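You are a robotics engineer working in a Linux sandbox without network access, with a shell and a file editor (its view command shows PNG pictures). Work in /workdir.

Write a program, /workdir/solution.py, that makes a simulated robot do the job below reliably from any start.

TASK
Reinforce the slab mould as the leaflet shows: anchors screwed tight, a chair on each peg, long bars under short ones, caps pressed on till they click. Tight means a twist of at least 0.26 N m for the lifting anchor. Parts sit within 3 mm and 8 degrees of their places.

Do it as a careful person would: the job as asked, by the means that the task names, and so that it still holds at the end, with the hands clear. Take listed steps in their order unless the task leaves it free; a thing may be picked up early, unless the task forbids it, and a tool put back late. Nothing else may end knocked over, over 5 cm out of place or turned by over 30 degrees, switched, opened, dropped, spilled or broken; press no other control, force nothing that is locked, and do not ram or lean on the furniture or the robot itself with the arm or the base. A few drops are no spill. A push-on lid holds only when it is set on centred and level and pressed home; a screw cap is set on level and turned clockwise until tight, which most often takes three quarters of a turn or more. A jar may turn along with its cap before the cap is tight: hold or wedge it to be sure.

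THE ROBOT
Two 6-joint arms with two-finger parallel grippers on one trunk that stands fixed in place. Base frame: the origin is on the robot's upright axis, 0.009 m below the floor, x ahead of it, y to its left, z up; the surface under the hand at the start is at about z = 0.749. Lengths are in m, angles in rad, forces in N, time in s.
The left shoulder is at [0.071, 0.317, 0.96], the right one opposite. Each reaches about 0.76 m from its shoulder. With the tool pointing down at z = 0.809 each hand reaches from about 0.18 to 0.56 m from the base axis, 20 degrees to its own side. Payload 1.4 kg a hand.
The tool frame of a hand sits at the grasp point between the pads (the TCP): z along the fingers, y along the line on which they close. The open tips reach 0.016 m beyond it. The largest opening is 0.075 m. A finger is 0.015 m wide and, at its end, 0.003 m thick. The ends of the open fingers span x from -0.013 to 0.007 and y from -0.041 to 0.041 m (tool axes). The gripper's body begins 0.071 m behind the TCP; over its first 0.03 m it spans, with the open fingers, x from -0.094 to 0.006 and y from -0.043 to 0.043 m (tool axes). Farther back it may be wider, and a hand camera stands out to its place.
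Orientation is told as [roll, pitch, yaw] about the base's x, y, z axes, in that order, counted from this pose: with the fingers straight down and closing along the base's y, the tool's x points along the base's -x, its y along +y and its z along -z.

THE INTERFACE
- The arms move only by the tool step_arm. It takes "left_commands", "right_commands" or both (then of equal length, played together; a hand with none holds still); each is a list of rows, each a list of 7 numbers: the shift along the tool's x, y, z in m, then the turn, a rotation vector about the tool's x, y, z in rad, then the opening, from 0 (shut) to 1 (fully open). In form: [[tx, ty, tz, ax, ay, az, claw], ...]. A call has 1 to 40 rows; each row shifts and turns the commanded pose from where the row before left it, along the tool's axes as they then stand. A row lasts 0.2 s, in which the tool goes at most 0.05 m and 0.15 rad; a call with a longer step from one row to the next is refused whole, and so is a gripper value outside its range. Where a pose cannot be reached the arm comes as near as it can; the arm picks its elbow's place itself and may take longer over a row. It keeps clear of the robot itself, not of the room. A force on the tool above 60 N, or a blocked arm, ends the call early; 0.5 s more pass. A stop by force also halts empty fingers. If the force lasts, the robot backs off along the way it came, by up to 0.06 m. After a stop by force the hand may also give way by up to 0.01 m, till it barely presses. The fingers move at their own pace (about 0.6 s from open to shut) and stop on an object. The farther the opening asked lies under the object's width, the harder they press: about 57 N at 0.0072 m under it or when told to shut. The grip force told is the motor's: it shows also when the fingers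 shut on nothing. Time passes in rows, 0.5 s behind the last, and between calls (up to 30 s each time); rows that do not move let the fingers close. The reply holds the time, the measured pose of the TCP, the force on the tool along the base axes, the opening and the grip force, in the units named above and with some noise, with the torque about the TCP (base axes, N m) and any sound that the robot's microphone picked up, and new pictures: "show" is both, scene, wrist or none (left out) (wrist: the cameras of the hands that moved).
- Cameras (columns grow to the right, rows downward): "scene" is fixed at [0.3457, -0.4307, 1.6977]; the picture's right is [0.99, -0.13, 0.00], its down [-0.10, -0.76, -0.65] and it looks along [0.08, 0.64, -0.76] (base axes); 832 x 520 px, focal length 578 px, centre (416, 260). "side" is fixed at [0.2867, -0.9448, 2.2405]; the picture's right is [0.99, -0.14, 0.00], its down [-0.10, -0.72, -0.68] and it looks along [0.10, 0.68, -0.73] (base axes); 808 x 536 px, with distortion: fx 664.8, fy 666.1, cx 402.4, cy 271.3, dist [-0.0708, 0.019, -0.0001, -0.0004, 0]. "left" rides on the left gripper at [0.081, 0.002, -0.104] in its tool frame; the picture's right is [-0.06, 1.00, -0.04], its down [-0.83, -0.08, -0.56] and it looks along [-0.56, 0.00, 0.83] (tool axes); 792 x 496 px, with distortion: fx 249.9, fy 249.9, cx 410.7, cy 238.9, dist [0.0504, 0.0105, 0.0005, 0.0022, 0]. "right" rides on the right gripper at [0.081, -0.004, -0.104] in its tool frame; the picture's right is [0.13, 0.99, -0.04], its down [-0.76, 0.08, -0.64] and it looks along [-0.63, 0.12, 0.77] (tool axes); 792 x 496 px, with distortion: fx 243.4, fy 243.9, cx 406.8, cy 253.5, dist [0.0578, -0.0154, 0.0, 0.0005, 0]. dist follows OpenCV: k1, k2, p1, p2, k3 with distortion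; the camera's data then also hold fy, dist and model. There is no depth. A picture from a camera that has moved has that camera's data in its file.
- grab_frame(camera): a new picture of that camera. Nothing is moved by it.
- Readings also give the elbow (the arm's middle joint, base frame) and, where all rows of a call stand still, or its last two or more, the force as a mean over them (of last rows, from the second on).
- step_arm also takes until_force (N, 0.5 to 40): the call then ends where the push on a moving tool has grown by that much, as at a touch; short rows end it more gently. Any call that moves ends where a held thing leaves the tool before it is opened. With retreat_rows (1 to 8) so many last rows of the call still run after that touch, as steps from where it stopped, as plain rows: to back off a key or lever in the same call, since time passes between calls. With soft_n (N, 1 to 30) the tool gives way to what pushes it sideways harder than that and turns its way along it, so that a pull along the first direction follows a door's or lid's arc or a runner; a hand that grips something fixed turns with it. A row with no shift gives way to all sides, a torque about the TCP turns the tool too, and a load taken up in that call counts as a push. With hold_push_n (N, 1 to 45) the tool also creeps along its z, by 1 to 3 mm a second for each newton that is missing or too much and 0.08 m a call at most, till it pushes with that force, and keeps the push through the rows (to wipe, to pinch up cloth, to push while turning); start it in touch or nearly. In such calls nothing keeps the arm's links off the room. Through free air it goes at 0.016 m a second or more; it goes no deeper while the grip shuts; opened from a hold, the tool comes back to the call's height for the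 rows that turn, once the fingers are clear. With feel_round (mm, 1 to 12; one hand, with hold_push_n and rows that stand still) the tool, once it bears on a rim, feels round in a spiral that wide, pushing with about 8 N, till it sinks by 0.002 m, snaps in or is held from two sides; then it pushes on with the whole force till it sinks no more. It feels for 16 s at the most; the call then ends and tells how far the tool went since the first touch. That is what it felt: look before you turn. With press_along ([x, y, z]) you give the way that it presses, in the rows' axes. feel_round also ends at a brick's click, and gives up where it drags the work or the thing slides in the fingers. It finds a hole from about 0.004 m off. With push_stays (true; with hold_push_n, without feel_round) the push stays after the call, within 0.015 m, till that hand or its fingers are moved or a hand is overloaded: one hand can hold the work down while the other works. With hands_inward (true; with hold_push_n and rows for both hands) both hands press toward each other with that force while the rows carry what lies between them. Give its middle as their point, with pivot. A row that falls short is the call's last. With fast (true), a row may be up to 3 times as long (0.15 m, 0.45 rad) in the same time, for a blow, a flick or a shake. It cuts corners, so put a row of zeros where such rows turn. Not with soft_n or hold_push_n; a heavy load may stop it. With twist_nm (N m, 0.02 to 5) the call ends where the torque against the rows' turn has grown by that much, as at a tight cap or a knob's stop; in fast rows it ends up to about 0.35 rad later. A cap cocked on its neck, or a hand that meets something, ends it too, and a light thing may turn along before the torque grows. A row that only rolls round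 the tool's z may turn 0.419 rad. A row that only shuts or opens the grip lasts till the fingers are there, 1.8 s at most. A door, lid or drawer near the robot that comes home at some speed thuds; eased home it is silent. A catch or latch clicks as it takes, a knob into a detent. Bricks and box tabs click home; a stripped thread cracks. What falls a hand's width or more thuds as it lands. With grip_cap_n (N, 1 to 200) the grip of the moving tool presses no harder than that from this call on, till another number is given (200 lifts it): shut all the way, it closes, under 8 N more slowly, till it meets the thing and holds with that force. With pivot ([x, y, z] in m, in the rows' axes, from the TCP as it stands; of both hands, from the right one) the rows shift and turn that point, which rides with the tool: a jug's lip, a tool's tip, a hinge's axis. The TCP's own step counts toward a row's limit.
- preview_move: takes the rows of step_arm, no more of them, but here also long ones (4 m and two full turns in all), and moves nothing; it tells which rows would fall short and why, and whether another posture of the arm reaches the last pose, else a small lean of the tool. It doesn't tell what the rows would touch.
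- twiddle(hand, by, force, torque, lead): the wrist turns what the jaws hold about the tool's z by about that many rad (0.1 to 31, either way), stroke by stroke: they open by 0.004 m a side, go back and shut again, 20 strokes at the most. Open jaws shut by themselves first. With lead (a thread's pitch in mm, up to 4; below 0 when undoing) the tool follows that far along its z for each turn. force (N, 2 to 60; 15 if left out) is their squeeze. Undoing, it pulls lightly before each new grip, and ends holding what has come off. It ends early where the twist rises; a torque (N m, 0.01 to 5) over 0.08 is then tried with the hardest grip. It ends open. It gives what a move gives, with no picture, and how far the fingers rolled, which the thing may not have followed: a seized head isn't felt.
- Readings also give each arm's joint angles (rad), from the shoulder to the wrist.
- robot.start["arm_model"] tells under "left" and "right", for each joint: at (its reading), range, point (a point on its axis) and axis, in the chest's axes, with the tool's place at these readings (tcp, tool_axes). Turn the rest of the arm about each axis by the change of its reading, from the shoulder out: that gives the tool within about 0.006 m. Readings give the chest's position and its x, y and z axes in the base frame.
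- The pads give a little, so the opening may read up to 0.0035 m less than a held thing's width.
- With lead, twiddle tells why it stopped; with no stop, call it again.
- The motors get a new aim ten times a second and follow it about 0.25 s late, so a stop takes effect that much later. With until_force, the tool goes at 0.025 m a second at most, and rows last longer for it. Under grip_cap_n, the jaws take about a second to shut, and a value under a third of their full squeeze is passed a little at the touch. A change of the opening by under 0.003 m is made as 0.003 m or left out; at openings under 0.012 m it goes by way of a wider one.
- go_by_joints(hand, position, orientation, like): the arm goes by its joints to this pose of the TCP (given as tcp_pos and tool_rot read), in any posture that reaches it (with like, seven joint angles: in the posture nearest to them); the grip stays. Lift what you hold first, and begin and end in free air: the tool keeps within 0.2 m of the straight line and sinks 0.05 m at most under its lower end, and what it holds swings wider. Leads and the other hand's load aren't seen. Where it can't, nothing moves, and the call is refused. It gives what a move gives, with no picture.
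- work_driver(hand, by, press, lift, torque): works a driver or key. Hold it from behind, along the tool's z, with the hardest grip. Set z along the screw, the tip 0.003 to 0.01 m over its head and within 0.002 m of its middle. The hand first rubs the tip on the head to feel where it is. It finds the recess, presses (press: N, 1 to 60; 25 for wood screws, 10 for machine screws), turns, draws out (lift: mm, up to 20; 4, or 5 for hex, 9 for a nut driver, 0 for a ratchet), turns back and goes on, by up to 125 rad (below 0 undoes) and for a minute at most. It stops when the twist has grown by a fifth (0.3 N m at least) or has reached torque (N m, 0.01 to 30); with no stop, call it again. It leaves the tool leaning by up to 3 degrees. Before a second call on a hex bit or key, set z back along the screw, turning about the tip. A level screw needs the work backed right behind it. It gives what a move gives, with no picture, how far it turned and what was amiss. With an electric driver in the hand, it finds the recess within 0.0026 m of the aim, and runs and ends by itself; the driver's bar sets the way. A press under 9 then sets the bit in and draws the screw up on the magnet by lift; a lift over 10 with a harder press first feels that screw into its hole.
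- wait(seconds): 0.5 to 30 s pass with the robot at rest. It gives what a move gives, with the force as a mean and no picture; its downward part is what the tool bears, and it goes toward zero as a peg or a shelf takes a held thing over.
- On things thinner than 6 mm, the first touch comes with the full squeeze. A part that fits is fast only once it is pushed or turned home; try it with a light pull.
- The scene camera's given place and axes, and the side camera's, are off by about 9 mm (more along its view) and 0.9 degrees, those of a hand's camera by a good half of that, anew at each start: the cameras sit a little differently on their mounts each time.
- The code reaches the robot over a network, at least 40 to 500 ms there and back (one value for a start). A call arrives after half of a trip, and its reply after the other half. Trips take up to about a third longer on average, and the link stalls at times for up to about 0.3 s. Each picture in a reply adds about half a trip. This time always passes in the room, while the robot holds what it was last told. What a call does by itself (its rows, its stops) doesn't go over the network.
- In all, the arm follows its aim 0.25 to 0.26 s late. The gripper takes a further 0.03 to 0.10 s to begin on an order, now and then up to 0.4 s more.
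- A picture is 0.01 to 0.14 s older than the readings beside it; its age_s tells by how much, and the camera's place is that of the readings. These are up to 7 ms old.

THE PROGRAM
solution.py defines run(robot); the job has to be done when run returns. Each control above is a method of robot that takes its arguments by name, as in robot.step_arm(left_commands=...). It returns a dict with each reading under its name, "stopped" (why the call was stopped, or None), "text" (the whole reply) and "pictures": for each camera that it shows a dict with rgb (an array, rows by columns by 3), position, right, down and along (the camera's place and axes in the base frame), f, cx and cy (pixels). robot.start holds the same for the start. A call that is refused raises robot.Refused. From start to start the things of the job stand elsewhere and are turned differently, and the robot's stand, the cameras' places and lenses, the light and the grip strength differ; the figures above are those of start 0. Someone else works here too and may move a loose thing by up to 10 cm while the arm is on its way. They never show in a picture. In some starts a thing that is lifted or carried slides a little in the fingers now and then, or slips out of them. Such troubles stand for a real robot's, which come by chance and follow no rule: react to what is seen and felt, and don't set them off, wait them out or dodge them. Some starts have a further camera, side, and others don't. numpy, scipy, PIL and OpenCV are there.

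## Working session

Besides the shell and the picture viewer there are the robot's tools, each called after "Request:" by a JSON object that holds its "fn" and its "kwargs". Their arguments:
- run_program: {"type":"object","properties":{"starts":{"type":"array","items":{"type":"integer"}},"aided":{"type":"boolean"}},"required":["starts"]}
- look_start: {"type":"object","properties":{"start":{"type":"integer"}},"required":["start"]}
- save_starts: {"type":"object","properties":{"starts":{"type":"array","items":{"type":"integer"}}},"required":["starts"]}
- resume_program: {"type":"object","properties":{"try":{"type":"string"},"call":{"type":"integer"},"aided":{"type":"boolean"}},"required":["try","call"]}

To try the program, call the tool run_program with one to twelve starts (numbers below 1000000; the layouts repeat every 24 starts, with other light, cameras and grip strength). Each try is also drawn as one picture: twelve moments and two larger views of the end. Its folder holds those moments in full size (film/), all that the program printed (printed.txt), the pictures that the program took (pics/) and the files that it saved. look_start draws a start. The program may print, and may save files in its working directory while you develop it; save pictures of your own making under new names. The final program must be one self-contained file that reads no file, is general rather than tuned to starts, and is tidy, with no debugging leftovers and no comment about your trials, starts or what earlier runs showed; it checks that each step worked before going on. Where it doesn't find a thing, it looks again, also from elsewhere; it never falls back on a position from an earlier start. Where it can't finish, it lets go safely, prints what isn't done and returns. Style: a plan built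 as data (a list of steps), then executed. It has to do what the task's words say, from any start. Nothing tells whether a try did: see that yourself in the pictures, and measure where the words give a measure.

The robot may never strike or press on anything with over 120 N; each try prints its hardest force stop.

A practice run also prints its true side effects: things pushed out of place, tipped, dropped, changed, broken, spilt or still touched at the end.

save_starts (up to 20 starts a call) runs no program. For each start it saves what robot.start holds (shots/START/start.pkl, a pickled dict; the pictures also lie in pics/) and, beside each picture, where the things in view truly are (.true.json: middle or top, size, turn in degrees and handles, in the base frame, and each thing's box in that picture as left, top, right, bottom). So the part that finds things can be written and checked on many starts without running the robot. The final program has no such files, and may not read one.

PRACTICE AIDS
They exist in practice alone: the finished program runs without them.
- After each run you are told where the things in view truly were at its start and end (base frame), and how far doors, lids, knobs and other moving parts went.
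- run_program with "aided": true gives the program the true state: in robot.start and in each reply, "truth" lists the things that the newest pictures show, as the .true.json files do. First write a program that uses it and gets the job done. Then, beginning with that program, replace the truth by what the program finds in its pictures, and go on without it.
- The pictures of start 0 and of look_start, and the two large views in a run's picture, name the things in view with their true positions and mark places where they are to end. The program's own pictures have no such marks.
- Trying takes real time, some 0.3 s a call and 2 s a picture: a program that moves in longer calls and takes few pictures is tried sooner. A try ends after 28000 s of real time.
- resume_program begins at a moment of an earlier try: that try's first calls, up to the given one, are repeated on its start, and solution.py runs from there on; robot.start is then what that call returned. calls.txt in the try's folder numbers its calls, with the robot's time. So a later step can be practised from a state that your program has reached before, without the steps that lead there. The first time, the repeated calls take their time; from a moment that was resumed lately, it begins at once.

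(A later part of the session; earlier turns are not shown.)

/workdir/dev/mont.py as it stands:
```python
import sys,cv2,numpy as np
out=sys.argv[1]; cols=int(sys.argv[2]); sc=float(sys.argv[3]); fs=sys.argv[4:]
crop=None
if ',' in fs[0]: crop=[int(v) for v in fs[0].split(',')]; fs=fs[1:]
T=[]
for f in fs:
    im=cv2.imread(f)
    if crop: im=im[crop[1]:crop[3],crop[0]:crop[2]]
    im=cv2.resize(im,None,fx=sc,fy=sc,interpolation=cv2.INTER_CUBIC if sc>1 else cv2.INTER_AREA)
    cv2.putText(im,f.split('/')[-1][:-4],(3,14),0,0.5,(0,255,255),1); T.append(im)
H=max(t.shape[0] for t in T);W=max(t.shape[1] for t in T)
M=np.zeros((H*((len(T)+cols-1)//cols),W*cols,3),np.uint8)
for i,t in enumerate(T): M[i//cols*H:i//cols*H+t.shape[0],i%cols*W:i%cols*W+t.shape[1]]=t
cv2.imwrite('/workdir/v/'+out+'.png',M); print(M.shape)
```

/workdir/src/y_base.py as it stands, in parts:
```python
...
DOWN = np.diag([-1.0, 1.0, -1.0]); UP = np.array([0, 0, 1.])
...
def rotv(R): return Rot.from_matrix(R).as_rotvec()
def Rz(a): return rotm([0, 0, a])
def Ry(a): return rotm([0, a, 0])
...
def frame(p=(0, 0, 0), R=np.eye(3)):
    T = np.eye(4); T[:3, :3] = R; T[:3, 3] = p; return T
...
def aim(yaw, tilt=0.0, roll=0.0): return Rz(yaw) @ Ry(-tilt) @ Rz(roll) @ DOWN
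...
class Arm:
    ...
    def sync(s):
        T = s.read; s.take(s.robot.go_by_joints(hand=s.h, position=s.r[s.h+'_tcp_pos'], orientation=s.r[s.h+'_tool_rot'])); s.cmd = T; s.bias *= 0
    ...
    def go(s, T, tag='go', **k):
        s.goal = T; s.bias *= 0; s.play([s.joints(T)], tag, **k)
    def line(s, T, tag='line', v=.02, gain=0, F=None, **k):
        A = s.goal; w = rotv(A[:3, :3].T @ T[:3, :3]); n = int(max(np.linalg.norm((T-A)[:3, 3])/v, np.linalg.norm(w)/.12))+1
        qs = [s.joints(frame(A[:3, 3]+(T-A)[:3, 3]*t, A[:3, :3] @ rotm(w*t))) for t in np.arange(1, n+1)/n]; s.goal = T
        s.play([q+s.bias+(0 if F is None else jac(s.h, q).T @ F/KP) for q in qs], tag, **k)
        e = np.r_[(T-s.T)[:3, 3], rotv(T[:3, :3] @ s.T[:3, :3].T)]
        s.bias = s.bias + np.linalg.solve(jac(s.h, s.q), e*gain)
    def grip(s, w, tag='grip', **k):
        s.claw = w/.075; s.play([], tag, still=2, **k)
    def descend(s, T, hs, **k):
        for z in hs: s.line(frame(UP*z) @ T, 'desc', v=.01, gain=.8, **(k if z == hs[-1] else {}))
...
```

Request:
{"fn": "resume_program", "kwargs": {"try": "runs/008_start10", "call": 22}}

```text
start 10: the program ran to its end; ended at 268 s after 110 calls; force stops 0; side effects: slab anchor0 is still touched; picture: runs/012_start10/film.png
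truly, at the start (base frame, m): bar chair middle [0.587, -0.092, 0.761], turned -123.0 degrees; bar chair middle [0.691, -0.235, 0.761], turned -152.0 degrees; bar chair middle [0.534, -0.18, 0.761], turned 110.0 degrees; bar chair middle [0.51, -0.402, 0.761], turned -21.0 degrees; bar chair middle [0.268, -0.155, 0.761], turned 79.0 degrees; bar chair middle [0.64, -0.372, 0.761], turned -77.0 degrees; short ribbed bar middle [0.402, 0.482, 0.758], turned -90.0 degrees; short ribbed bar middle [0.402, 0.443, 0.758], turned -90.0 degrees; short ribbed bar middle [0.402, 0.404, 0.758], turned -90.0 degrees; long ribbed bar middle [0.402, 0.364, 0.758], turned -90.0 degrees; long ribbed bar middle [0.402, 0.325, 0.758], turned -90.0 degrees; chair cap middle [0.211, -0.036, 0.746], turned -106.0 degrees; chair cap middle [0.565, -0.012, 0.746], turned -86.0 degrees; chair cap middle [0.21, -0.143, 0.746], turned 177.0 degrees; chair cap middle [0.404, -0.193, 0.746], turned -13.0 degrees; chair cap middle [0.34, -0.181, 0.746], turned -121.0 degrees
truly, at the end (base frame, m): bar chair middle [0.587, -0.092, 0.761], turned -123.0 degrees; bar chair middle [0.691, -0.235, 0.761], turned -152.0 degrees; bar chair middle [0.534, -0.18, 0.761], turned 110.0 degrees; bar chair middle [0.51, -0.402, 0.761], turned -21.0 degrees; bar chair middle [0.268, -0.155, 0.761], turned 79.0 degrees; bar chair middle [0.64, -0.372, 0.761], turned -77.0 degrees; short ribbed bar middle [0.402, 0.482, 0.758], turned -90.0 degrees; short ribbed bar middle [0.402, 0.443, 0.758], turned -90.0 degrees; short ribbed bar middle [0.402, 0.404, 0.758], turned -90.0 degrees; long ribbed bar middle [0.402, 0.364, 0.758], turned -90.0 degrees; long ribbed bar middle [0.402, 0.325, 0.758],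 turned -90.0 degrees; chair cap middle [0.211, -0.036, 0.746], turned -106.0 degrees; chair cap middle [0.565, -0.012, 0.746], turned -86.0 degrees; chair cap middle [0.21, -0.143, 0.746], turned 177.0 degrees; chair cap middle [0.404, -0.193, 0.746], turned -13.0 degrees; chair cap middle [0.34, -0.181, 0.746], turned -121.0 degrees
```

```bash
cd /workdir; cat > last.sh <<'E'
#!/bin/bash
d=$(ls -d /workdir/runs/* | tail -1); echo $d; sed 's/ \{20,\}//' $d/printed.txt | cut -c1-${1:-260}
E
chmod +x last.sh; ./last.sh
```

```text
/workdir/runs/012_start10
2 go z 840.4 [1.1, -1.1, -3.1] [0.2, -0.1, -0.2] F [-4.9, -5.5, -3.1] [0.03, -0.02, -0.02] g 0.033 53.8 
3 line z 829.6 [-2.5, -4.1, -13.9] [-1.1, 1.6, -0.6] F [7.4, 7.2, -2.8] [-0.06, 0.03, -0.03] g 0.033 54.0 
4 desc z 829.2 [-2.6, -4.4, -14.3] [-1.3, 1.6, -0.6] F [3.2, 4.2, -1.5] [-0.02, 0.01, 0.01] g 0.033 53.4 
5 desc z 836.0 [-1.6, -0.5, -2.5] [-0.1, 0.5, -0.2] F [6.6, 6.9, -2.3] [-0.04, 0.02, -0.01] g 0.033 53.8 
6 desc z 834.8 [-0.6, 0.6, 2.3] [0.2, 0.2, -0.2] F [1.0, 0.3, -2.1] [-0.02, 0.06, -0.02] g 0.033 54.3 
7 desc z 828.9 [-0.9, 0.4, 0.4] [0.4, 0.0, 0.3] F [-0.7, -1.9, -2.1] [0.05, 0.01, 0.04] g 0.033 53.7 
8 desc z 828.5 [-0.2, 0.6, 3.0] [0.3, -0.2, 0.3] F [-3.7, -4.0, -3.4] [0.09, 0.01, 0.03] g 0.033 54.3 
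9 desc z 828.2 [1.8, 1.7, 4.7] [0.7, -0.6, 0.2] F [0.5, 0.9, -2.8] [0.02, 0.03, 0.02] g 0.033 54.3 
10 desc z 827.5 [1.3, 1.9, 6.0] [0.6, -0.7, 0.2] F [0.7, 0.4, -1.2] [-0.02, 0.04, 0.04] g 0.033 54.1 
11 desc z 818.1 [-0.3, 0.6, -0.4] [-0.1, 0.1, -0.0] F [1.0, 0.6, -2.2] [-0.21, 0.16, 0.02] g 0.0332 54.1 
12 push z 817.7 [-0.5, 0.5, -0.8] [-0.1, 0.2, -0.0] F [-1.3, -0.7, 2.9] [-0.32, 0.5, -0.02] g 0.033 54.2 
13 push z 817.4 [-0.5, -0.2, -1.1] [-0.0, 0.3, 0.0] F [-1.7, -1.8, 2.6] [-0.62, 0.52, -0.08] g 0.033 53.9 
14 push z 817.2 [-0.7, 0.7, -1.3] [0.0, 0.2, 0.1] F [0.6, 1.6, 5.9] [-0.58, 0.67, 0.0] g 0.033 54.5 
15 turn z 817.1 [1.1, -0.8, -0.1] [0.3, -0.7, 1.0] F [-1.2, -1.7, 3.6] [-0.37, 0.87, 0.02] g 0.033 54.5 
16 turn z 817.0 [1.1, -0.4, -0.1] [-0.4, -0.7, 0.6] F [-2.0, -3.7, 3.5] [0.33, 0.0, 0.1] g 0.033 54.2 
17 turn z 816.9 [1.8, -1.0, -0.1] [-0.7, -0.6, 0.5] F [6.3, 4.5, 6.5] [-0.08, 0.28, 0.11] g 0.033 53.9 
18 turn z 816.2 [1.4, -2.2, -0.8] [-0.9, -0.4, -0.3] F [0.7, 1.1, 5.0] [-0.48, 0.4, 0.11] g 0.033 53.6 
19 relax z 817.1 [1.1, -1.5, 0.2] [-0.8, -0.4, -0.3] F [0.8, 0.1, 1.4] [-0.36, 0.26, 0.01] g 0.033 53.9 
20 grip z 817.2 [1.7, -0.4, 0.3] [-0.4, -0.5, -0.3] F [1.7, 1.4, 0.7] [-0.03, 0.01, -0.04] g 0.0601 0.1 
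21 back z 821.3 [-1.3, -3.1, -5.7] [-0.9, 0.6, -0.7] F [4.0, 4.1, -0.2] [-0.05, 0.02, -0.06] g 0.0601 0.1 
22 desc z 820.2 [-0.5, -2.3, -2.7] [-0.7, 0.4, -0.7] F [4.5, 3.9, -0.2] [-0.05, 0.02, -0.02] g 0.0601 0.1 
23 desc z 818.0 [-0.1, -1.8, -1.9] [-0.4, 0.1, -0.2] F [4.0, 5.1, -0.1] [-0.05, 0.09, -0.04] g 0.0601 0.0 
24 desc z 816.6 [-0.1, -0.0, -0.3] [0.2, -0.2, -0.1] F [5.3, 6.4, -1.0] [-0.06, 0.02, -0.07] g 0.0601 0.0 
25 desc z 815.9 [-1.6, -1.1, -1.0] [-0.1, 0.0, -0.0] F [-1.5, -1.2, -0.7] [0.03, -0.04, -0.04] g 0.0601 0.1 
26 grip z 815.8 [-0.6, 0.4, -1.1] [0.2, -0.1, 0.2] F [-1.4, -2.9, 0.9] [0.07, -0.14, -0.04] g 0.0332 53.5 
27 turn z 815.0 [0.0, 0.0, -0.8] [-0.0, -0.2, 1.3] F [-3.2, -2.9, 1.3] [-0.05, 0.21, 0.07] g 0.0332 54.0 
28 turn z 815.1 [0.5, -0.0, 0.1] [-0.2, -0.3, 1.9] F [0.2, -0.9, 4.2] [0.03, 0.23, 0.03] g 0.0332 54.4 
29 turn z 814.8 [1.1, -0.5, -0.3] [-0.4, -0.3, 1.4] F [3.2, 0.4, 4.4] [0.3, -0.2, 0.08] g 0.0332 53.8 
30 turn z 814.1 [0.8, -1.3, -0.7] [-0.6, -0.1, 1.0] F [-0.2, -0.8, 5.5] [-0.02, 0.04, 0.02] g 0.0332 54.4 
31 relax z 815.5 [1.4, -1.1, 0.7] [-0.2, -0.1, 0.7] F [7.4, 4.5, -0.3] [-0.47, 0.23, 0.05] g 0.0332 54.2 
32 grip z 815.5 [-1.1, 0.2, 0.7] [-0.1, 0.3, 0.9] F [-0.6, -0.7, -1.5] [-0.08, -0.06, 0.02] g 0.0602 0.1 
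33 back z 819.6 [-1.1, -3.1, -5.2] [-0.8, 0.4, -0.6] F [5.4, 6.4, -0.1] [-0.02, 0.06, -0.02] g 0.0602 0.0 
34 desc z 816.8 [-1.4, -3.5, -4.0] [-0.7, 0.4, -0.6] F [3.7, 2.7, -0.1] [-0.03, 0.03, -0.02] g 0.0602 0.0 
35 desc z 816.8 [-1.2, -2.6, -1.0] [-0.6, 0.3, -0.3] F [0.5, -1.0, -1.6] [-0.03, 0.01, -0.05] g 0.0602 0.0 
36 desc z 815.4 [1.4, 1.0, 0.6] [0.3, -0.4, 0.1] F [3.3, 3.8, 0.4] [-0.06, 0.02, -0.03] g 0.0602 0.1 
37 desc z 815.2 [1.3, 0.8, 0.4] [0.3, -0.4, 0.0] F [1.5, 1.4, 0.5] [-0.02, 0.01, -0.03] g 0.0602 0.1 
38 grip z 815.0 [-0.2, 0.2, 0.2] [-0.0, -0.1, 0.1] F [0.3, -0.8, 0.8] [0.02, -0.07, 0.0] g 0.0332 53.7 
39 turn z 814.0 [-0.7, -0.4, -1.0] [0.1, -0.1, 1.7] F [-1.6, -3.9, 1.6] [-0.2, 0.42, 0.03] g 0.0332 53.8 
40 turn z 814.1 [-0.4, -0.6, 0.1] [-0.1, -0.1, 1.3] F [-3.7, -4.9, 3.6] [-0.07, 0.16, 0.07] g 0.0332 54.0 
41 turn z 814.2 [-0.0, -0.4, 0.1] [-0.3, -0.3, 1.3] F [5.3, 3.1, 6.1] [0.04, 0.02, 0.06] g 0.0332 53.7 
42 turn z 813.6 [0.2, -0.2, -0.6] [-0.4, 0.0, 0.9] F [5.4, 3.9, 6.2] [-0.29, 0.24, 0.06] g 0.0332 53.6 
43 relax z 814.1 [-0.4, 0.1, -0.1] [-0.3, 0.2, 0.8] F [0.6, 0.0, 0.4] [-0.12, 0.07, 0.04] g 0.0332 54.1 
44 grip z 813.0 [-0.5, -0.0, -1.2] [-0.2, 0.1, 0.7] F [3.8, 2.6, -0.6] [-0.06, -0.04, 0.04] g 0.0602 0.0 
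45 back z 818.9 [-2.4, -3.3, -5.3] [-0.8, 0.5, -0.7] F [0.4, 0.6, 0.3] [0.0, 0.02, -0.05] g 0.0602 0.1 
46 desc z 816.0 [-2.0, -3.2, -4.2] [-0.8, 0.3, -0.7] F [3.3, 4.2, -0.1] [-0.04, 0.0, 0.01] g 0.0602 0.1 
47 desc z 815.8 [-0.6, -1.3, -1.4] [-0.2, 0.1, -0.2] F [4.6, 4.8, 0.2] [-0.03, 0.05, -0.06] g 0.0602 0.0 
48 desc z 815.3 [-0.6, -1.1, 1.1] [-0.4, 0.1, -0.2] F [-1.5, -2.1, -0.5] [-0.02, -0.04, 0.0] g 0.0602 0.1 
49 desc z 814.5 [0.9, 1.5, 0.3] [0.5, -0.1, 0.4] F [2.9, 3.1, -0.4] [-0.09, 0.0, -0.02] g 0.0602 0.0 
50 grip z 814.4 [0.0, 0.9, 0.2] [0.3, 0.0, 0.4] F [3.1, 4.8, 0.1] [-0.36, 0.36, -0.06] g 0.033 55.0 
51 turn z 813.7 [-0.2, 0.4, -0.7] [0.3, -0.3, 1.1] F [2.8, 0.3, 2.6] [0.13, 0.01, 0.07] g 0.033 54.2 
52 turn z 813.6 [1.0, -0.6, -0.0] [0.1, -0.6, 1.1] F [6.8, 5.2, 5.4] [0.09, 0.02, 0.06] g 0.033 53.9 
53 turn z 813.1 [0.9, -0.7, -0.5] [-0.4, -0.3, 1.1] F [2.5, 2.3, 3.7] [0.17, -0.03, 0.07] g 0.033 54.0 
54 turn z 813.0 [1.1, -1.4, -0.1] [-0.6, -0.1, 0.8] F [6.9, 5.7, 4.4] [-0.26, 0.39, 0.1] g 0.033 54.2 
55 relax z 813.5 [-0.5, -0.1, 0.4] [-0.4, 0.0, 0.4] F [0.5, -0.5, 0.0] [-0.29, 0.33, 0.09] g 0.033 54.0 
56 grip z 812.7 [-0.3, -0.0, -0.4] [-0.4, -0.0, 0.5] F [3.4, 2.4, 0.0] [-0.07, -0.01, -0.02] g 0.0601 0.0 
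57 back z 819.0 [-1.8, -4.0, -4.1] [-0.7, 0.3, -0.8] F [6.0, 7.1, -0.9] [-0.03, 0.03, -0.08] g 0.0601 0.1 
58 desc z 816.5 [-1.9, -4.0, -2.6] [-0.6, 0.2, -0.8] F [5.5, 5.4, -0.5] [-0.02, 0.03, -0.06] g 0.0601 0.0 
59 desc z 818.2 [-0.6, -1.8, 2.1] [-0.3, 0.2, -0.3] F [-1.5, -3.3, -0.7] [-0.03, -0.04, -0.04] g 0.0601 0.1 
60 desc z 818.1 [1.0, 1.7, 5.0] [0.5, -0.4, -0.1] F [2.0, 2.3, 0.3] [-0.07, 0.01, -0.05] g 0.0601 0.0 
61 desc z 815.9 [1.1, 1.8, 2.8] [0.4, -0.5, 0.5] F [0.4, 0.6, 0.5] [-0.04, 0.03, -0.03] g 0.0601 0.2 
62 grip z 816.0 [-0.4, 0.7, 2.9] [0.2, -0.2, 0.3] F [1.1, 0.3, 0.8] [-0.03, 0.01, -0.03] g 0.0335 54.2 
63 turn z 815.3 [0.2, 0.0, -0.7] [0.2, -0.3, 1.4] F [2.1, 1.7, 6.5] [-0.2, 0.54, 0.08] g 0.0335 53.8 
64 turn z 814.8 [-0.0, -0.5, -0.5] [-0.2, -0.3, 1.3] F [-8.1, -7.4, 4.2] [0.25, -0.2, 0.09] g 0.0335 54.1 
65 turn z 814.6 [1.3, -1.2, -0.2] [-0.5, -0.3, 0.9] F [-0.6, -0.9, 5.6] [0.07, -0.17, 0.04] g 0.0335 54.2 
66 turn z 814.2 [0.2, -0.5, -0.4] [-0.8, -0.2, 0.9] F [3.6, 2.1, 7.9] [0.05, -0.01, 0.04] g 0.0335 54.3 
67 relax z 815.2 [0.3, -0.3, 0.6] [-0.4, -0.1, 0.8] F [4.0, 2.0, 2.5] [-0.21, 0.07, 0.04] g 0.0335 53.4 
68 grip z 811.9 [-2.9, -1.3, -2.7] [-0.4, 0.5, 0.6] F [2.2, 0.5, 0.4] [-0.08, 0.0, 0.05] g 0.0603 0.0 
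69 back z 820.6 [-2.2, -4.4, -4.0] [-0.9, 0.4, -1.1] F [3.7, 4.1, 0.1] [0.0, 0.01, -0.02] g 0.0603 0.1 
70 desc z 817.2 [-2.9, -5.2, -3.4] [-0.9, 0.4, -1.1] F [3.6, 3.1, -0.9] [-0.02, 0.04, -0.06] g 0.0603 0.1 
71 desc z 816.7 [-1.7, -3.9, -0.9] [-0.7, 0.3, 0.1] F [-1.4, -1.7, -1.3] [-0.02, 0.0, -0.02] g 0.0603 0.0 
72 desc z 817.2 [2.3, 1.7, 2.6] [0.4, -0.6, 0.0] F [1.0, -0.2, 0.0] [-0.04, 0.02, 0.0] g 0.0603 0.0 
73 desc z 817.5 [0.8, 1.1, 2.9] [0.3, -0.2, 0.0] F [0.6, 0.5, 0.9] [-0.03, -0.01, -0.03] g 0.0603 0.1 
74 grip z 817.2 [0.3, 0.2, 2.6] [0.2, -0.1, -0.1] F [0.0, -1.8, 0.6] [-0.09, 0.1, -0.03] g 0.0333 53.4 
75 turn z 816.8 [-0.5, -0.1, -0.5] [-0.1, -0.2, 1.2] F [1.9, 1.8, 5.6] [-0.04, 0.19, 0.07] g 0.0333 54.7 
76 turn z 816.6 [0.1, -1.0, -0.2] [-0.1, -0.3, 1.3] F [1.9, 1.4, 3.4] [-0.12, 0.15, 0.03] g 0.0333 54.4 
77 turn z 816.3 [-0.1, -0.5, -0.3] [-0.4, -0.0, 1.4] F [2.5, 1.5, 6.6] [0.31, -0.31, 0.08] g 0.0333 54.1 
78 turn z 816.1 [0.4, -0.6, -0.2] [-0.4, 0.1, 1.4] F [8.4, 6.6, 5.4] [-0.59, 0.61, 0.05] g 0.0333 53.7 
79 relax z 816.5 [-1.4, 1.1, 0.2] [-0.2, 0.2, 1.0] F [-0.2, -0.9, 0.6] [-0.25, 0.19, 0.08] g 0.0333 54.1 
80 grip z 815.2 [-0.6, 1.0, -1.1] [-0.0, 0.0, 0.8] F [2.9, 2.5, 0.8] [-0.06, -0.03, 0.02] g 0.0603 0.0 
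81 back z 823.0 [-2.9, -3.9, -3.3] [-0.9, 0.4, -1.0] F [4.0, 5.2, -1.2] [-0.04, 0.04, -0.05] g 0.0603 0.1 
82 desc z 821.0 [-2.5, -3.1, -1.3] [-0.7, 0.1, -1.0] F [4.3, 4.0, -0.3] [-0.02, 0.04, -0.03] g 0.0603 0.1 
83 desc z 820.9 [-1.1, -1.6, 1.6] [-0.3, 0.1, 0.1] F [2.4, 2.1, 0.3] [0.0, 0.0, -0.05] g 0.0603 0.1 
84 desc z 820.1 [-0.1, -0.8, 3.8] [-0.2, -0.1, 0.1] F [-2.2, -2.2, -0.3] [-0.04, -0.03, 0.01] g 0.0603 0.2 
85 desc z 820.3 [2.4, 2.4, 4.0] [0.5, -0.7, 0.2] F [2.9, 2.3, 0.4] [-0.05, 0.04, -0.04] g 0.0603 0.1 
86 grip z 819.7 [-0.2, 0.8, 3.4] [0.2, -0.1, 0.1] F [0.6, 0.4, 2.3] [-0.08, 0.12, -0.03] g 0.0332 54.1 
87 turn z 818.9 [0.3, -0.3, -0.8] [0.4, -0.3, 1.2] F [-4.3, -6.1, 2.7] [0.11, -0.14, 0.06] g 0.0332 53.6 
88 turn z 818.6 [0.6, -0.6, -0.3] [0.0, -0.5, 1.3] F [-2.7, -3.9, 4.7] [-0.01, 0.11, 0.05] g 0.0332 54.0 
89 turn z 818.5 [1.0, -1.1, -0.1] [-0.4, -0.5, 1.0] F [5.7, 4.2, 8.8] [-0.21, 0.03, 0.06] g 0.0332 54.5 
90 turn z 818.2 [0.8, -0.7, -0.3] [-0.4, -0.2, -0.0] F [6.4, 4.6, 8.0] [-0.63, 0.54, 0.05] g 0.0332 54.2 
91 relax z 819.1 [-0.1, -0.4, 0.6] [-0.2, -0.2, 0.1] F [3.9, 3.4, 1.8] [-0.6, 0.51, 0.06] g 0.0332 54.2 
92 grip z 817.7 [-1.2, -0.1, -0.8] [0.1, 0.2, -0.0] F [1.4, 1.3, 0.3] [-0.05, -0.03, 0.01] g 0.0602 0.0 
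93 back z 825.0 [-2.9, -4.8, -3.5] [-1.0, 0.4, -0.9] F [1.0, 1.5, 0.0] [0.01, 0.0, -0.04] g 0.0602 0.0 
94 desc z 823.4 [-3.1, -4.6, -1.1] [-1.0, 0.3, -1.0] F [3.7, 3.1, -0.8] [0.01, 0.01, -0.06] g 0.0602 0.0 
95 desc z 821.3 [-0.7, -2.0, -0.2] [-0.3, -0.2, -0.1] F [1.5, 1.2, -0.6] [-0.02, -0.04, -0.04] g 0.0602 0.0 
96 desc z 821.0 [-0.6, -0.9, 2.5] [-0.1, -0.2, -0.1] F [0.6, 0.3, 0.6] [-0.01, 0.04, -0.02] g 0.0602 0.1 
97 desc z 821.0 [-0.0, -0.3, 2.5] [0.1, -0.3, -0.1] F [-0.7, -1.2, -0.2] [-0.04, 0.01, -0.03] g 0.0602 0.1 
98 grip z 821.5 [-0.1, 0.6, 3.0] [0.3, -0.1, 0.1] F [0.3, -0.6, 0.6] [-0.07, 0.07, -0.07] g 0.0333 53.9 
99 turn z 820.4 [0.4, -0.5, -1.1] [0.2, -0.3, 1.6] F [-4.9, -6.9, 3.0] [-0.12, 0.31, 0.07] g 0.0333 54.1 
100 turn z 820.7 [-0.2, -0.4, 0.3] [-0.0, -0.4, 1.7] F [-1.1, -2.6, 5.2] [-0.11, 0.24, 0.11] g 0.0333 53.7 
101 turn z 820.6 [0.2, -0.1, -0.1] [-0.4, -0.0, 1.9] F [6.2, 3.7, 6.0] [0.17, -0.01, 0.1] g 0.0333 54.1 
102 turn z 820.1 [0.5, -0.5, -0.5] [-0.3, 0.2, 1.1] F [4.4, 2.2, 6.7] [-0.15, 0.12, 0.06] g 0.0333 53.9 
103 relax z 821.2 [-0.5, 0.5, 0.6] [-0.1, 0.1, 1.1] F [7.6, 4.9, 1.4] [-0.21, 0.21, 0.07] g 0.0333 54.3 
104 grip z 818.7 [-0.3, 0.3, -1.9] [-0.1, 0.1, 0.9] F [0.8, 2.1, 0.2] [-0.01, -0.01, 0.01] g 0.0602 0.1 
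105 back z 826.7 [-2.8, -5.3, -3.9] [-0.9, 0.2, -1.1] F [4.2, 3.7, -0.8] [0.0, 0.03, -0.01] g 0.0602 0.0 
106 desc z 824.7 [-2.5, -5.1, -1.9] [-0.8, 0.1, -1.1] F [3.6, 3.7, -0.5] [0.0, 0.04, -0.02] g 0.0602 0.0 
107 desc z 824.9 [-2.5, -3.9, 1.3] [-0.7, 0.3, -0.2] F [-1.4, -1.7, -1.1] [-0.04, -0.01, -0.05] g 0.0602 0.1 
108 desc z 825.2 [0.6, 1.8, 4.6] [0.3, -0.6, 0.1] F [-2.4, -3.8, -0.6] [0.0, 0.02, -0.03] g 0.0602 0.1 
109 desc z 825.0 [0.7, 2.8, 4.4] [0.7, -0.7, 0.1] F [1.0, 0.0, 0.4] [0.0, -0.05, -0.03] g 0.0602 0.0 
110 grip z 824.6 [-0.8, 1.1, 4.0] [0.2, -0.3, 0.2] F [-1.9, -2.5, 2.4] [0.0, 0.03, -0.05] g 0.0329 53.8 
```

```bash
cd /workdir; cat > src/y2.py <<'E'
def main(robot):
    a = Arm(robot, 'right'); a.sync()
    P = np.array([.4036, .018, .812]); y0 = .75+1.5; XY = np.array([.7, .7, 0, .7, .7, 0]); F = np.r_[0, 0, -3, 0, 0, 0]
    for k in range(10):
        a.grip(.06); a.bias *= 0; P[2] = .809
        a.line(frame(P+UP*.005, aim(y0)), 'back'); a.descend(frame(P, aim(y0)), [.002, 0], show='wrist'); a.grip(0)
        for i in range(6):
            P[2] = a.T[2, 3]; a.line(frame(P, aim(y0-.5*(i+1))), 'turn', gain=XY*.5, F=F, **({'show': 'wrist'} if i == 5 else {}))
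            if abs(rotv(a.T[:3, :3] @ a.goal[:3, :3].T)[2]) > .1: return
E
cat src/y_base.py src/y2.py > solution.py; tail -2 runs/012_start10/calls.txt; ls runs/012_start10/pics | grep png | tr '\n' ' '
```

```text
131 266.8 s step_arm
132 268.3 s step_arm
055_right.png 063_right.png 064_right.png 071_right.png 078_right.png 079_right.png 085_right.png 093_right.png 094_right.png 100_right.png 107_right.png 109_right.png 115_right.png 122_right.png 123_right.png 129_right.png 136_right.png 137_right.png 142_right.png 149_right.png 150_right.png 156_right.png 163_right.png 164_right.png 
```

Request:
{"fn": "resume_program", "kwargs": {"try": "runs/012_start10", "call": 132}}

```text
start 10: the program ran to its end; ended at 322 s after 29 calls; force stops 0; side effects: slab anchor0 is still touched; picture: runs/013_start10/film.png
truly, at the start (base frame, m): bar chair middle [0.587, -0.092, 0.761], turned -123.0 degrees; bar chair middle [0.691, -0.235, 0.761], turned -152.0 degrees; bar chair middle [0.534, -0.18, 0.761], turned 110.0 degrees; bar chair middle [0.51, -0.402, 0.761], turned -21.0 degrees; bar chair middle [0.268, -0.155, 0.761], turned 79.0 degrees; bar chair middle [0.64, -0.372, 0.761], turned -77.0 degrees; short ribbed bar middle [0.402, 0.482, 0.758], turned -90.0 degrees; short ribbed bar middle [0.402, 0.443, 0.758], turned -90.0 degrees; short ribbed bar middle [0.402, 0.404, 0.758], turned -90.0 degrees; long ribbed bar middle [0.402, 0.364, 0.758], turned -90.0 degrees; long ribbed bar middle [0.402, 0.325, 0.758], turned -90.0 degrees; chair cap middle [0.211, -0.036, 0.746], turned -106.0 degrees; chair cap middle [0.565, -0.012, 0.746], turned -86.0 degrees; chair cap middle [0.21, -0.143, 0.746], turned 177.0 degrees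; chair cap middle [0.404, -0.193, 0.746], turned -13.0 degrees; chair cap middle [0.34, -0.181, 0.746], turned -121.0 degrees
truly, at the end (base frame, m): bar chair middle [0.587, -0.092, 0.761], turned -123.0 degrees; bar chair middle [0.691, -0.235, 0.761], turned -152.0 degrees; bar chair middle [0.534, -0.18, 0.761], turned 110.0 degrees; bar chair middle [0.51, -0.402, 0.761], turned -21.0 degrees; bar chair middle [0.268, -0.155, 0.761], turned 79.0 degrees; bar chair middle [0.64, -0.372, 0.761], turned -77.0 degrees; short ribbed bar middle [0.402, 0.482, 0.758], turned -90.0 degrees; short ribbed bar middle [0.402, 0.443, 0.758], turned -90.0 degrees; short ribbed bar middle [0.402, 0.404, 0.758], turned -90.0 degrees; long ribbed bar middle [0.402, 0.364, 0.758], turned -90.0 degrees; long ribbed bar middle [0.402, 0.325, 0.758], turned -90.0 degrees; chair cap middle [0.211, -0.036, 0.746], turned -106.0 degrees; chair cap middle [0.565, -0.012, 0.746], turned -86.0 degrees; chair cap middle [0.21, -0.143, 0.746], turned 177.0 degrees; chair cap middle [0.404, -0.193, 0.746], turned -13.0 degrees; chair cap middle [0.34, -0.181, 0.746], turned -121.0 degrees
```

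```bash
cd /workdir; ./last.sh | grep -E "turn|runs" | cut -c1-130 | tail -32
```

```text
/workdir/runs/013_start10
7 turn z 809.2 [-0.4, 0.4, -1.0] [-0.0, -0.2, 1.1] F [-4.7, -7.0, 3.3] [0.25, 0.1, 0.08] g 0.033 53.7 
8 turn z 809.8 [1.2, -0.2, 0.6] [-0.0, -0.2, 0.9] F [1.7, 1.5, 6.4] [-0.09, 0.06, 0.06] g 0.033 54.0 
9 turn z 809.5 [1.1, -0.4, -0.3] [-0.1, -0.4, 1.0] F [-2.9, -2.8, 5.0] [-0.09, 0.27, 0.04] g 0.033 53.9 
10 turn z 809.7 [1.5, -0.3, 0.2] [-0.3, -0.2, 1.2] F [3.2, 1.1, 7.5] [0.36, -0.28, 0.04] g 0.033 54.1 
11 turn z 809.3 [1.3, -0.8, -0.4] [-0.3, -0.2, 0.6] F [4.3, 3.1, 7.4] [-0.14, -0.06, 0.04] g 0.033 54.0 
12 turn z 809.0 [0.6, -0.7, -0.2] [-0.3, -0.1, 1.0] F [2.8, 1.9, 5.0] [0.0, -0.13, 0.09] g 0.033 54.2 
18 turn z 805.0 [-0.7, -0.8, -0.6] [-0.1, 0.0, 1.3] F [-2.9, -5.1, 0.0] [0.0, 0.29, 0.07] g 0.033 53.7 
19 turn z 804.9 [-0.3, -1.7, -0.1] [-0.3, 0.0, 1.3] F [-7.0, -7.8, -0.1] [-0.04, 0.07, 0.06] g 0.033 53.8 
20 turn z 805.2 [-0.9, -0.5, 0.3] [-0.2, -0.0, 1.4] F [0.7, -1.1, 1.1] [0.09, 0.15, 0.03] g 0.033 53.9 
21 turn z 805.2 [-0.7, -0.5, -0.0] [-0.2, 0.1, 1.4] F [6.5, 3.7, 4.2] [0.2, 0.21, 0.05] g 0.033 53.5 
22 turn z 804.9 [-1.0, 0.2, -0.2] [-0.1, -0.1, 1.4] F [5.3, 2.8, 2.7] [0.11, 0.14, 0.09] g 0.033 53.6 
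23 turn z 804.5 [-0.5, 0.6, -0.4] [-0.3, -0.2, 2.1] F [5.6, 3.5, 2.1] [-0.11, 0.37, 0.26] g 0.033 54.2 
29 turn z 805.0 [0.6, -0.2, -0.7] [-0.8, 0.4, 8.6] F [-5.8, -7.6, -0.2] [0.25, -0.16, 1.28] g 0.033 53.8 
```

```bash
cd /workdir; ls runs/013_start10/pics runs/013_start10/film | grep png | tr '\n' ' '; f=$(ls runs/013_start10/pics/*.png); python dev/mont.py a 2 1 runs/012_start10/pics/063_right.png $(echo $f | cut -d' ' -f5) $(ls runs/013_start10/film/*.png | tail -2)
```

```text
00_56s.png 01_71s.png 02_91s.png 03_105s.png 04_131s.png 05_146s.png 06_172s.png 07_193s.png 08_230s.png 09_257s.png 10_302s.png 11_322s.png 172_right.png 179_right.png 184_right.png 192_right.png 197_right.png (992, 1584, 3)
```

View /workdir/v/a.png

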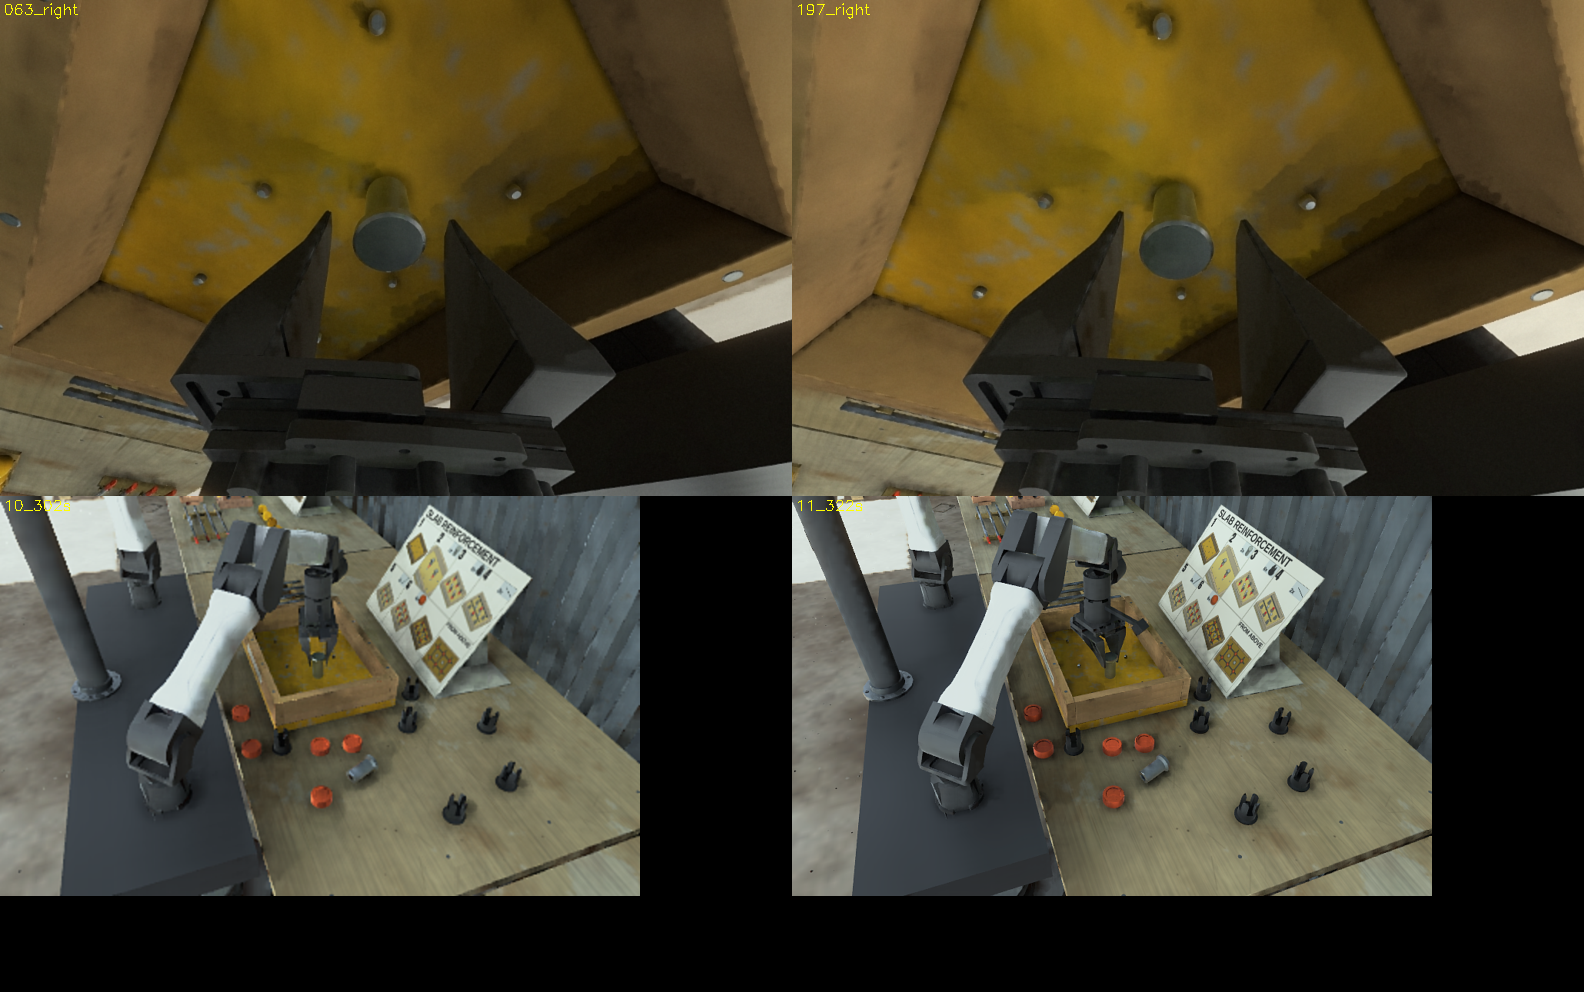

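```bash
cd /workdir; cat > src/y3.py <<'E'
XY = np.array([.7, .7, 0, .7, .7, 0.5])
def pick(a, P, R, w=.06):
    a.claw = w/.075; a.go(frame(P+UP*.075, R)); a.descend(frame(P, R), [.05, .04, .03, .02, .01, .005, 0], show='wrist'); a.grip(0, show='wrist'); a.bias *= 0
    a.line(frame(P+UP*.075, R), 'lift', show='wrist')
def show(a, b):
    a.go(frame([.33, -.2, .95], aim(.3, .5))); a.go(frame([.36, 0.02, 1.06], Rz(1.3) @ Ry(-1.7) @ DOWN))
    b.go(frame([.33, .09, 1.03], Rz(-1.3) @ Ry(-1.3) @ DOWN), show='wrist'); b.go(frame([.25, .4, 1.0], aim(0, .3))); a.go(frame([.33, -.1, .95], aim(.6, .4)))
def push(a, fs, **k):
    for f in fs:
        g = a.goal.copy(); g[2, 3] = a.T[2, 3]; a.goal = g; a.line(g, 'push%g' % f, gain=XY*.3, F=np.r_[0, 0, -f, 0, 0, 0], **(k if f == fs[-1] else {}))
def main(robot):
    a = Arm(robot, 'right'); b = Arm(robot, 'left'); a.sync(); b.sync(); a.grip(.06)
    a.line(frame(a.T[:3, 3]+UP*.035, a.T[:3, :3])); a.go(frame([.33, -.1, .95], aim(.6, .4)))
    pick(a, np.array([.268, -.155, zt+.028]), aim(np.radians(79-45))); show(a, b)
    P = np.array([.3453, -.0355, zt+.0205+.028]); R = aim(np.radians(45))
    a.go(frame(P+UP*.07, R), show='wrist')
    for d in (.006, .004, .002):
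        a.bias *= 0; a.descend(frame(P+[0, d, 0], R), [.03, .025, .02, .016, .013, .01, .008], show='wrist'); push(a, [2, 3, 4, 4], show='wrist')
    push(a, [8, 12, 16, 0], show='wrist')
    a.grip(.06, show='wrist'); a.bias *= 0; a.line(frame(P+UP*.07, R), show='wrist'); a.go(frame([.33, -.1, .92], aim(.6, .3)))
    pick(a, np.array([.34, -.181, zt+.019]), aim(.2), .065); show(a, b)
E
cat src/y_base.py src/y3.py > solution.py
```

```text
(no output)
```

Request:
{"fn": "resume_program", "kwargs": {"try": "runs/013_start10", "call": 161}}

```text
start 10: the program ran to its end; ended at 477 s after 76 calls; force stops 1, the hardest at 66 N; side effects: slab cap4 is still touched; picture: runs/014_start10/film.png
truly, at the start (base frame, m): bar chair middle [0.587, -0.092, 0.761], turned -123.0 degrees; bar chair middle [0.691, -0.235, 0.761], turned -152.0 degrees; bar chair middle [0.534, -0.18, 0.761], turned 110.0 degrees; bar chair middle [0.51, -0.402, 0.761], turned -21.0 degrees; bar chair middle [0.268, -0.155, 0.761], turned 79.0 degrees; bar chair middle [0.64, -0.372, 0.761], turned -77.0 degrees; short ribbed bar middle [0.402, 0.482, 0.758], turned -90.0 degrees; short ribbed bar middle [0.402, 0.443, 0.758], turned -90.0 degrees; short ribbed bar middle [0.402, 0.404, 0.758], turned -90.0 degrees; long ribbed bar middle [0.402, 0.364, 0.758], turned -90.0 degrees; long ribbed bar middle [0.402, 0.325, 0.758], turned -90.0 degrees; chair cap middle [0.211, -0.036, 0.746], turned -106.0 degrees; chair cap middle [0.565, -0.012, 0.746], turned -86.0 degrees; chair cap middle [0.21, -0.143, 0.746], turned 177.0 degrees; chair cap middle [0.404, -0.193, 0.746], turned -13.0 degrees; chair cap middle [0.34, -0.181, 0.746], turned -121.0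 degrees
truly, at the end (base frame, m): bar chair middle [0.587, -0.092, 0.761], turned -123.0 degrees; bar chair middle [0.691, -0.235, 0.761], turned -152.0 degrees; bar chair middle [0.534, -0.18, 0.761], turned 110.0 degrees; bar chair middle [0.51, -0.402, 0.761], turned -21.0 degrees; bar chair middle [0.276, -0.175, 0.761], turned 86.0 degrees; bar chair middle [0.64, -0.372, 0.761], turned -77.0 degrees; short ribbed bar middle [0.402, 0.482, 0.758], turned -90.0 degrees; short ribbed bar middle [0.402, 0.443, 0.758], turned -90.0 degrees; short ribbed bar middle [0.402, 0.404, 0.758], turned -90.0 degrees; long ribbed bar middle [0.402, 0.364, 0.758], turned -90.0 degrees; long ribbed bar middle [0.402, 0.325, 0.758], turned -90.0 degrees; chair cap middle [0.211, -0.036, 0.746], turned -106.0 degrees; chair cap middle [0.565, -0.012, 0.746], turned -86.0 degrees; chair cap middle [0.21, -0.143, 0.746], turned 177.0 degrees; chair cap middle [0.404, -0.193, 0.746], turned -13.0 degrees; chair cap middle [0.349, -0.098, 1.027], turned -96.0 degrees
```

```bash
cd /workdir; ./last.sh | grep -vE " desc| go z" | cut -c1-190; python dev/mont.py a 5 1 250,100,560,380 runs/014_start10/pics/*.png
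```

```text
/workdir/runs/014_start10
4 grip z 805.5 [-0.0, 0.6, 0.6] [-0.2, -0.2, 0.5] F [-0.4, -0.1, 0.0] [0.02, 0.02, 0.02] g 0.0601 0.0 
5 line z 828.6 [-3.0, -2.8, -11.9] [-1.0, 0.9, 0.1] F [0.3, -0.8, -2.2] [0.05, -0.01, 0.0] g 0.0601 0.1 
15 grip z 780.7 [-4.6, 0.9, 14.7] [1.5, -1.6, 0.1] F [0.3, -0.5, 1.9] [0.13, -0.06, 0.01] g 0.0 41.6 ['stops so far: 1, the hardest at 66 N']
16 lift z 925.1 [11.0, 4.9, 84.1] [3.0, 3.8, 0.9] F [0.4, 0.1, -3.0] [-0.01, -0.05, -0.03] g 0.0 41.2 ['stops so far: 1, the hardest at 66 N']
30 push2 z 790.9 [-3.4, -2.5, -6.0] [-0.2, 0.2, 0.3] F [1.3, 1.1, -0.1] [-0.06, 0.06, -0.03] g 0.0 41.2 ['stops so far: 1, the hardest at 66 N']
31 push3 z 785.2 [-4.1, -3.4, -5.8] [-0.3, 0.1, 0.3] F [-3.7, -4.1, 0.2] [0.06, 0.03, 0.02] g 0.0 41.7 ['stops so far: 1, the hardest at 66 N']
32 push4 z 779.2 [-3.4, -2.8, -6.0] [-0.2, -0.0, 0.2] F [1.0, 1.0, 1.2] [0.03, 0.06, -0.01] g 0.0 41.5 ['stops so far: 1, the hardest at 66 N']
33 push4 z 773.3 [-4.3, -4.0, -5.9] [-0.3, 0.0, 0.2] F [0.8, 0.7, 0.9] [0.02, 0.0, -0.03] g 0.0 41.9 ['stops so far: 1, the hardest at 66 N']
41 push2 z 791.0 [-1.3, -0.5, -4.1] [-0.2, 0.1, 0.3] F [-3.6, -3.1, 1.2] [0.0, -0.04, -0.04] g 0.0 41.3 ['stops so far: 1, the hardest at 66 N']
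42 push3 z 787.0 [-1.1, -0.4, -4.1] [-0.1, -0.0, 0.3] F [0.0, 0.7, 1.8] [-0.03, 0.03, -0.03] g 0.0 41.9 ['stops so far: 1, the hardest at 66 N']
43 push4 z 780.2 [-3.3, -2.3, -6.8] [-0.3, 0.3, 0.3] F [2.3, 2.1, 0.9] [-0.05, 0.02, -0.01] g 0.0 41.1 ['stops so far: 1, the hardest at 66 N']
44 push4 z 778.8 [-3.9, -2.2, -1.4] [-0.3, 0.3, 0.3] F [0.9, 0.6, 4.1] [0.0, -0.05, 0.02] g 0.0 42.1 ['stops so far: 1, the hardest at 66 N']
52 push2 z 794.3 [0.2, 0.3, -1.7] [-0.1, -0.2, 0.0] F [-0.3, -0.2, 1.4] [0.0, 0.01, -0.02] g 0.0 41.1 ['stops so far: 1, the hardest at 66 N']
53 push3 z 791.0 [-1.1, -1.1, -3.3] [-0.1, -0.1, 0.0] F [0.7, 0.5, 1.3] [-0.04, 0.04, -0.01] g 0.0 41.7 ['stops so far: 1, the hardest at 66 N']
54 push4 z 784.3 [-4.4, -2.8, -6.7] [-0.5, 0.3, 0.1] F [1.6, 1.9, 0.4] [-0.03, 0.04, -0.03] g 0.0 41.7 ['stops so far: 1, the hardest at 66 N']
55 push4 z 780.3 [-2.9, -2.5, -4.0] [-0.3, 0.1, 0.1] F [0.2, 0.0, 5.8] [0.05, 0.0, 0.02] g 0.0 41.3 ['stops so far: 1, the hardest at 66 N']
56 push8 z 779.8 [-3.1, -2.3, -0.5] [-0.2, -0.0, 0.1] F [2.7, 4.3, 10.6] [-0.02, -0.1, 0.04] g 0.0 42.2 ['stops so far: 1, the hardest at 66 N']
57 push12 z 779.2 [-3.3, -2.5, -0.6] [0.1, -0.4, 0.2] F [3.9, 2.7, 11.9] [-0.07, -0.05, -0.03] g 0.0 41.1 ['stops so far: 1, the hardest at 66 N']
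58 push16 z 778.7 [-4.0, -2.0, -0.5] [0.4, -0.5, 0.2] F [2.5, 0.9, 17.5] [-0.06, -0.09, -0.03] g 0.0 41.5 ['stops so far: 1, the hardest at 66 N']
59 push0 z 780.4 [-0.9, -0.6, 1.7] [-0.2, 0.3, 0.1] F [-3.2, -2.9, 3.0] [0.0, 0.02, -0.01] g 0.0 41.2 ['stops so far: 1, the hardest at 66 N']
60 grip z 781.1 [-3.3, 3.3, 2.4] [0.4, 0.5, 0.1] F [-3.0, -0.2, 1.6] [0.03, 0.04, -0.05] g 0.0601 0.1 ['stops so far: 1, the hardest at 66 N']
61 line z 945.3 [11.8, 6.6, 88.8] [2.8, 3.4, 1.0] F [-0.9, -1.1, -1.3] [-0.06, -0.03, -0.03] g 0.0601 0.1 ['stops so far: 1, the hardest at 66 N']
71 grip z 757.2 [1.9, 1.1, 0.2] [0.5, -0.6, 0.3] F [-0.7, -0.6, 8.3] [0.1, 0.08, 0.03] g 0.0378 54.0 ['stops so far: 1, the hardest at 66 N']
72 lift z 909.7 [10.4, 7.2, 77.7] [2.8, 3.8, 0.7] F [-1.1, -0.5, -2.6] [0.02, -0.05, -0.04] g 0.0378 53.7 ['stops so far: 1, the hardest at 66 N']

(1400, 1550, 3)
```

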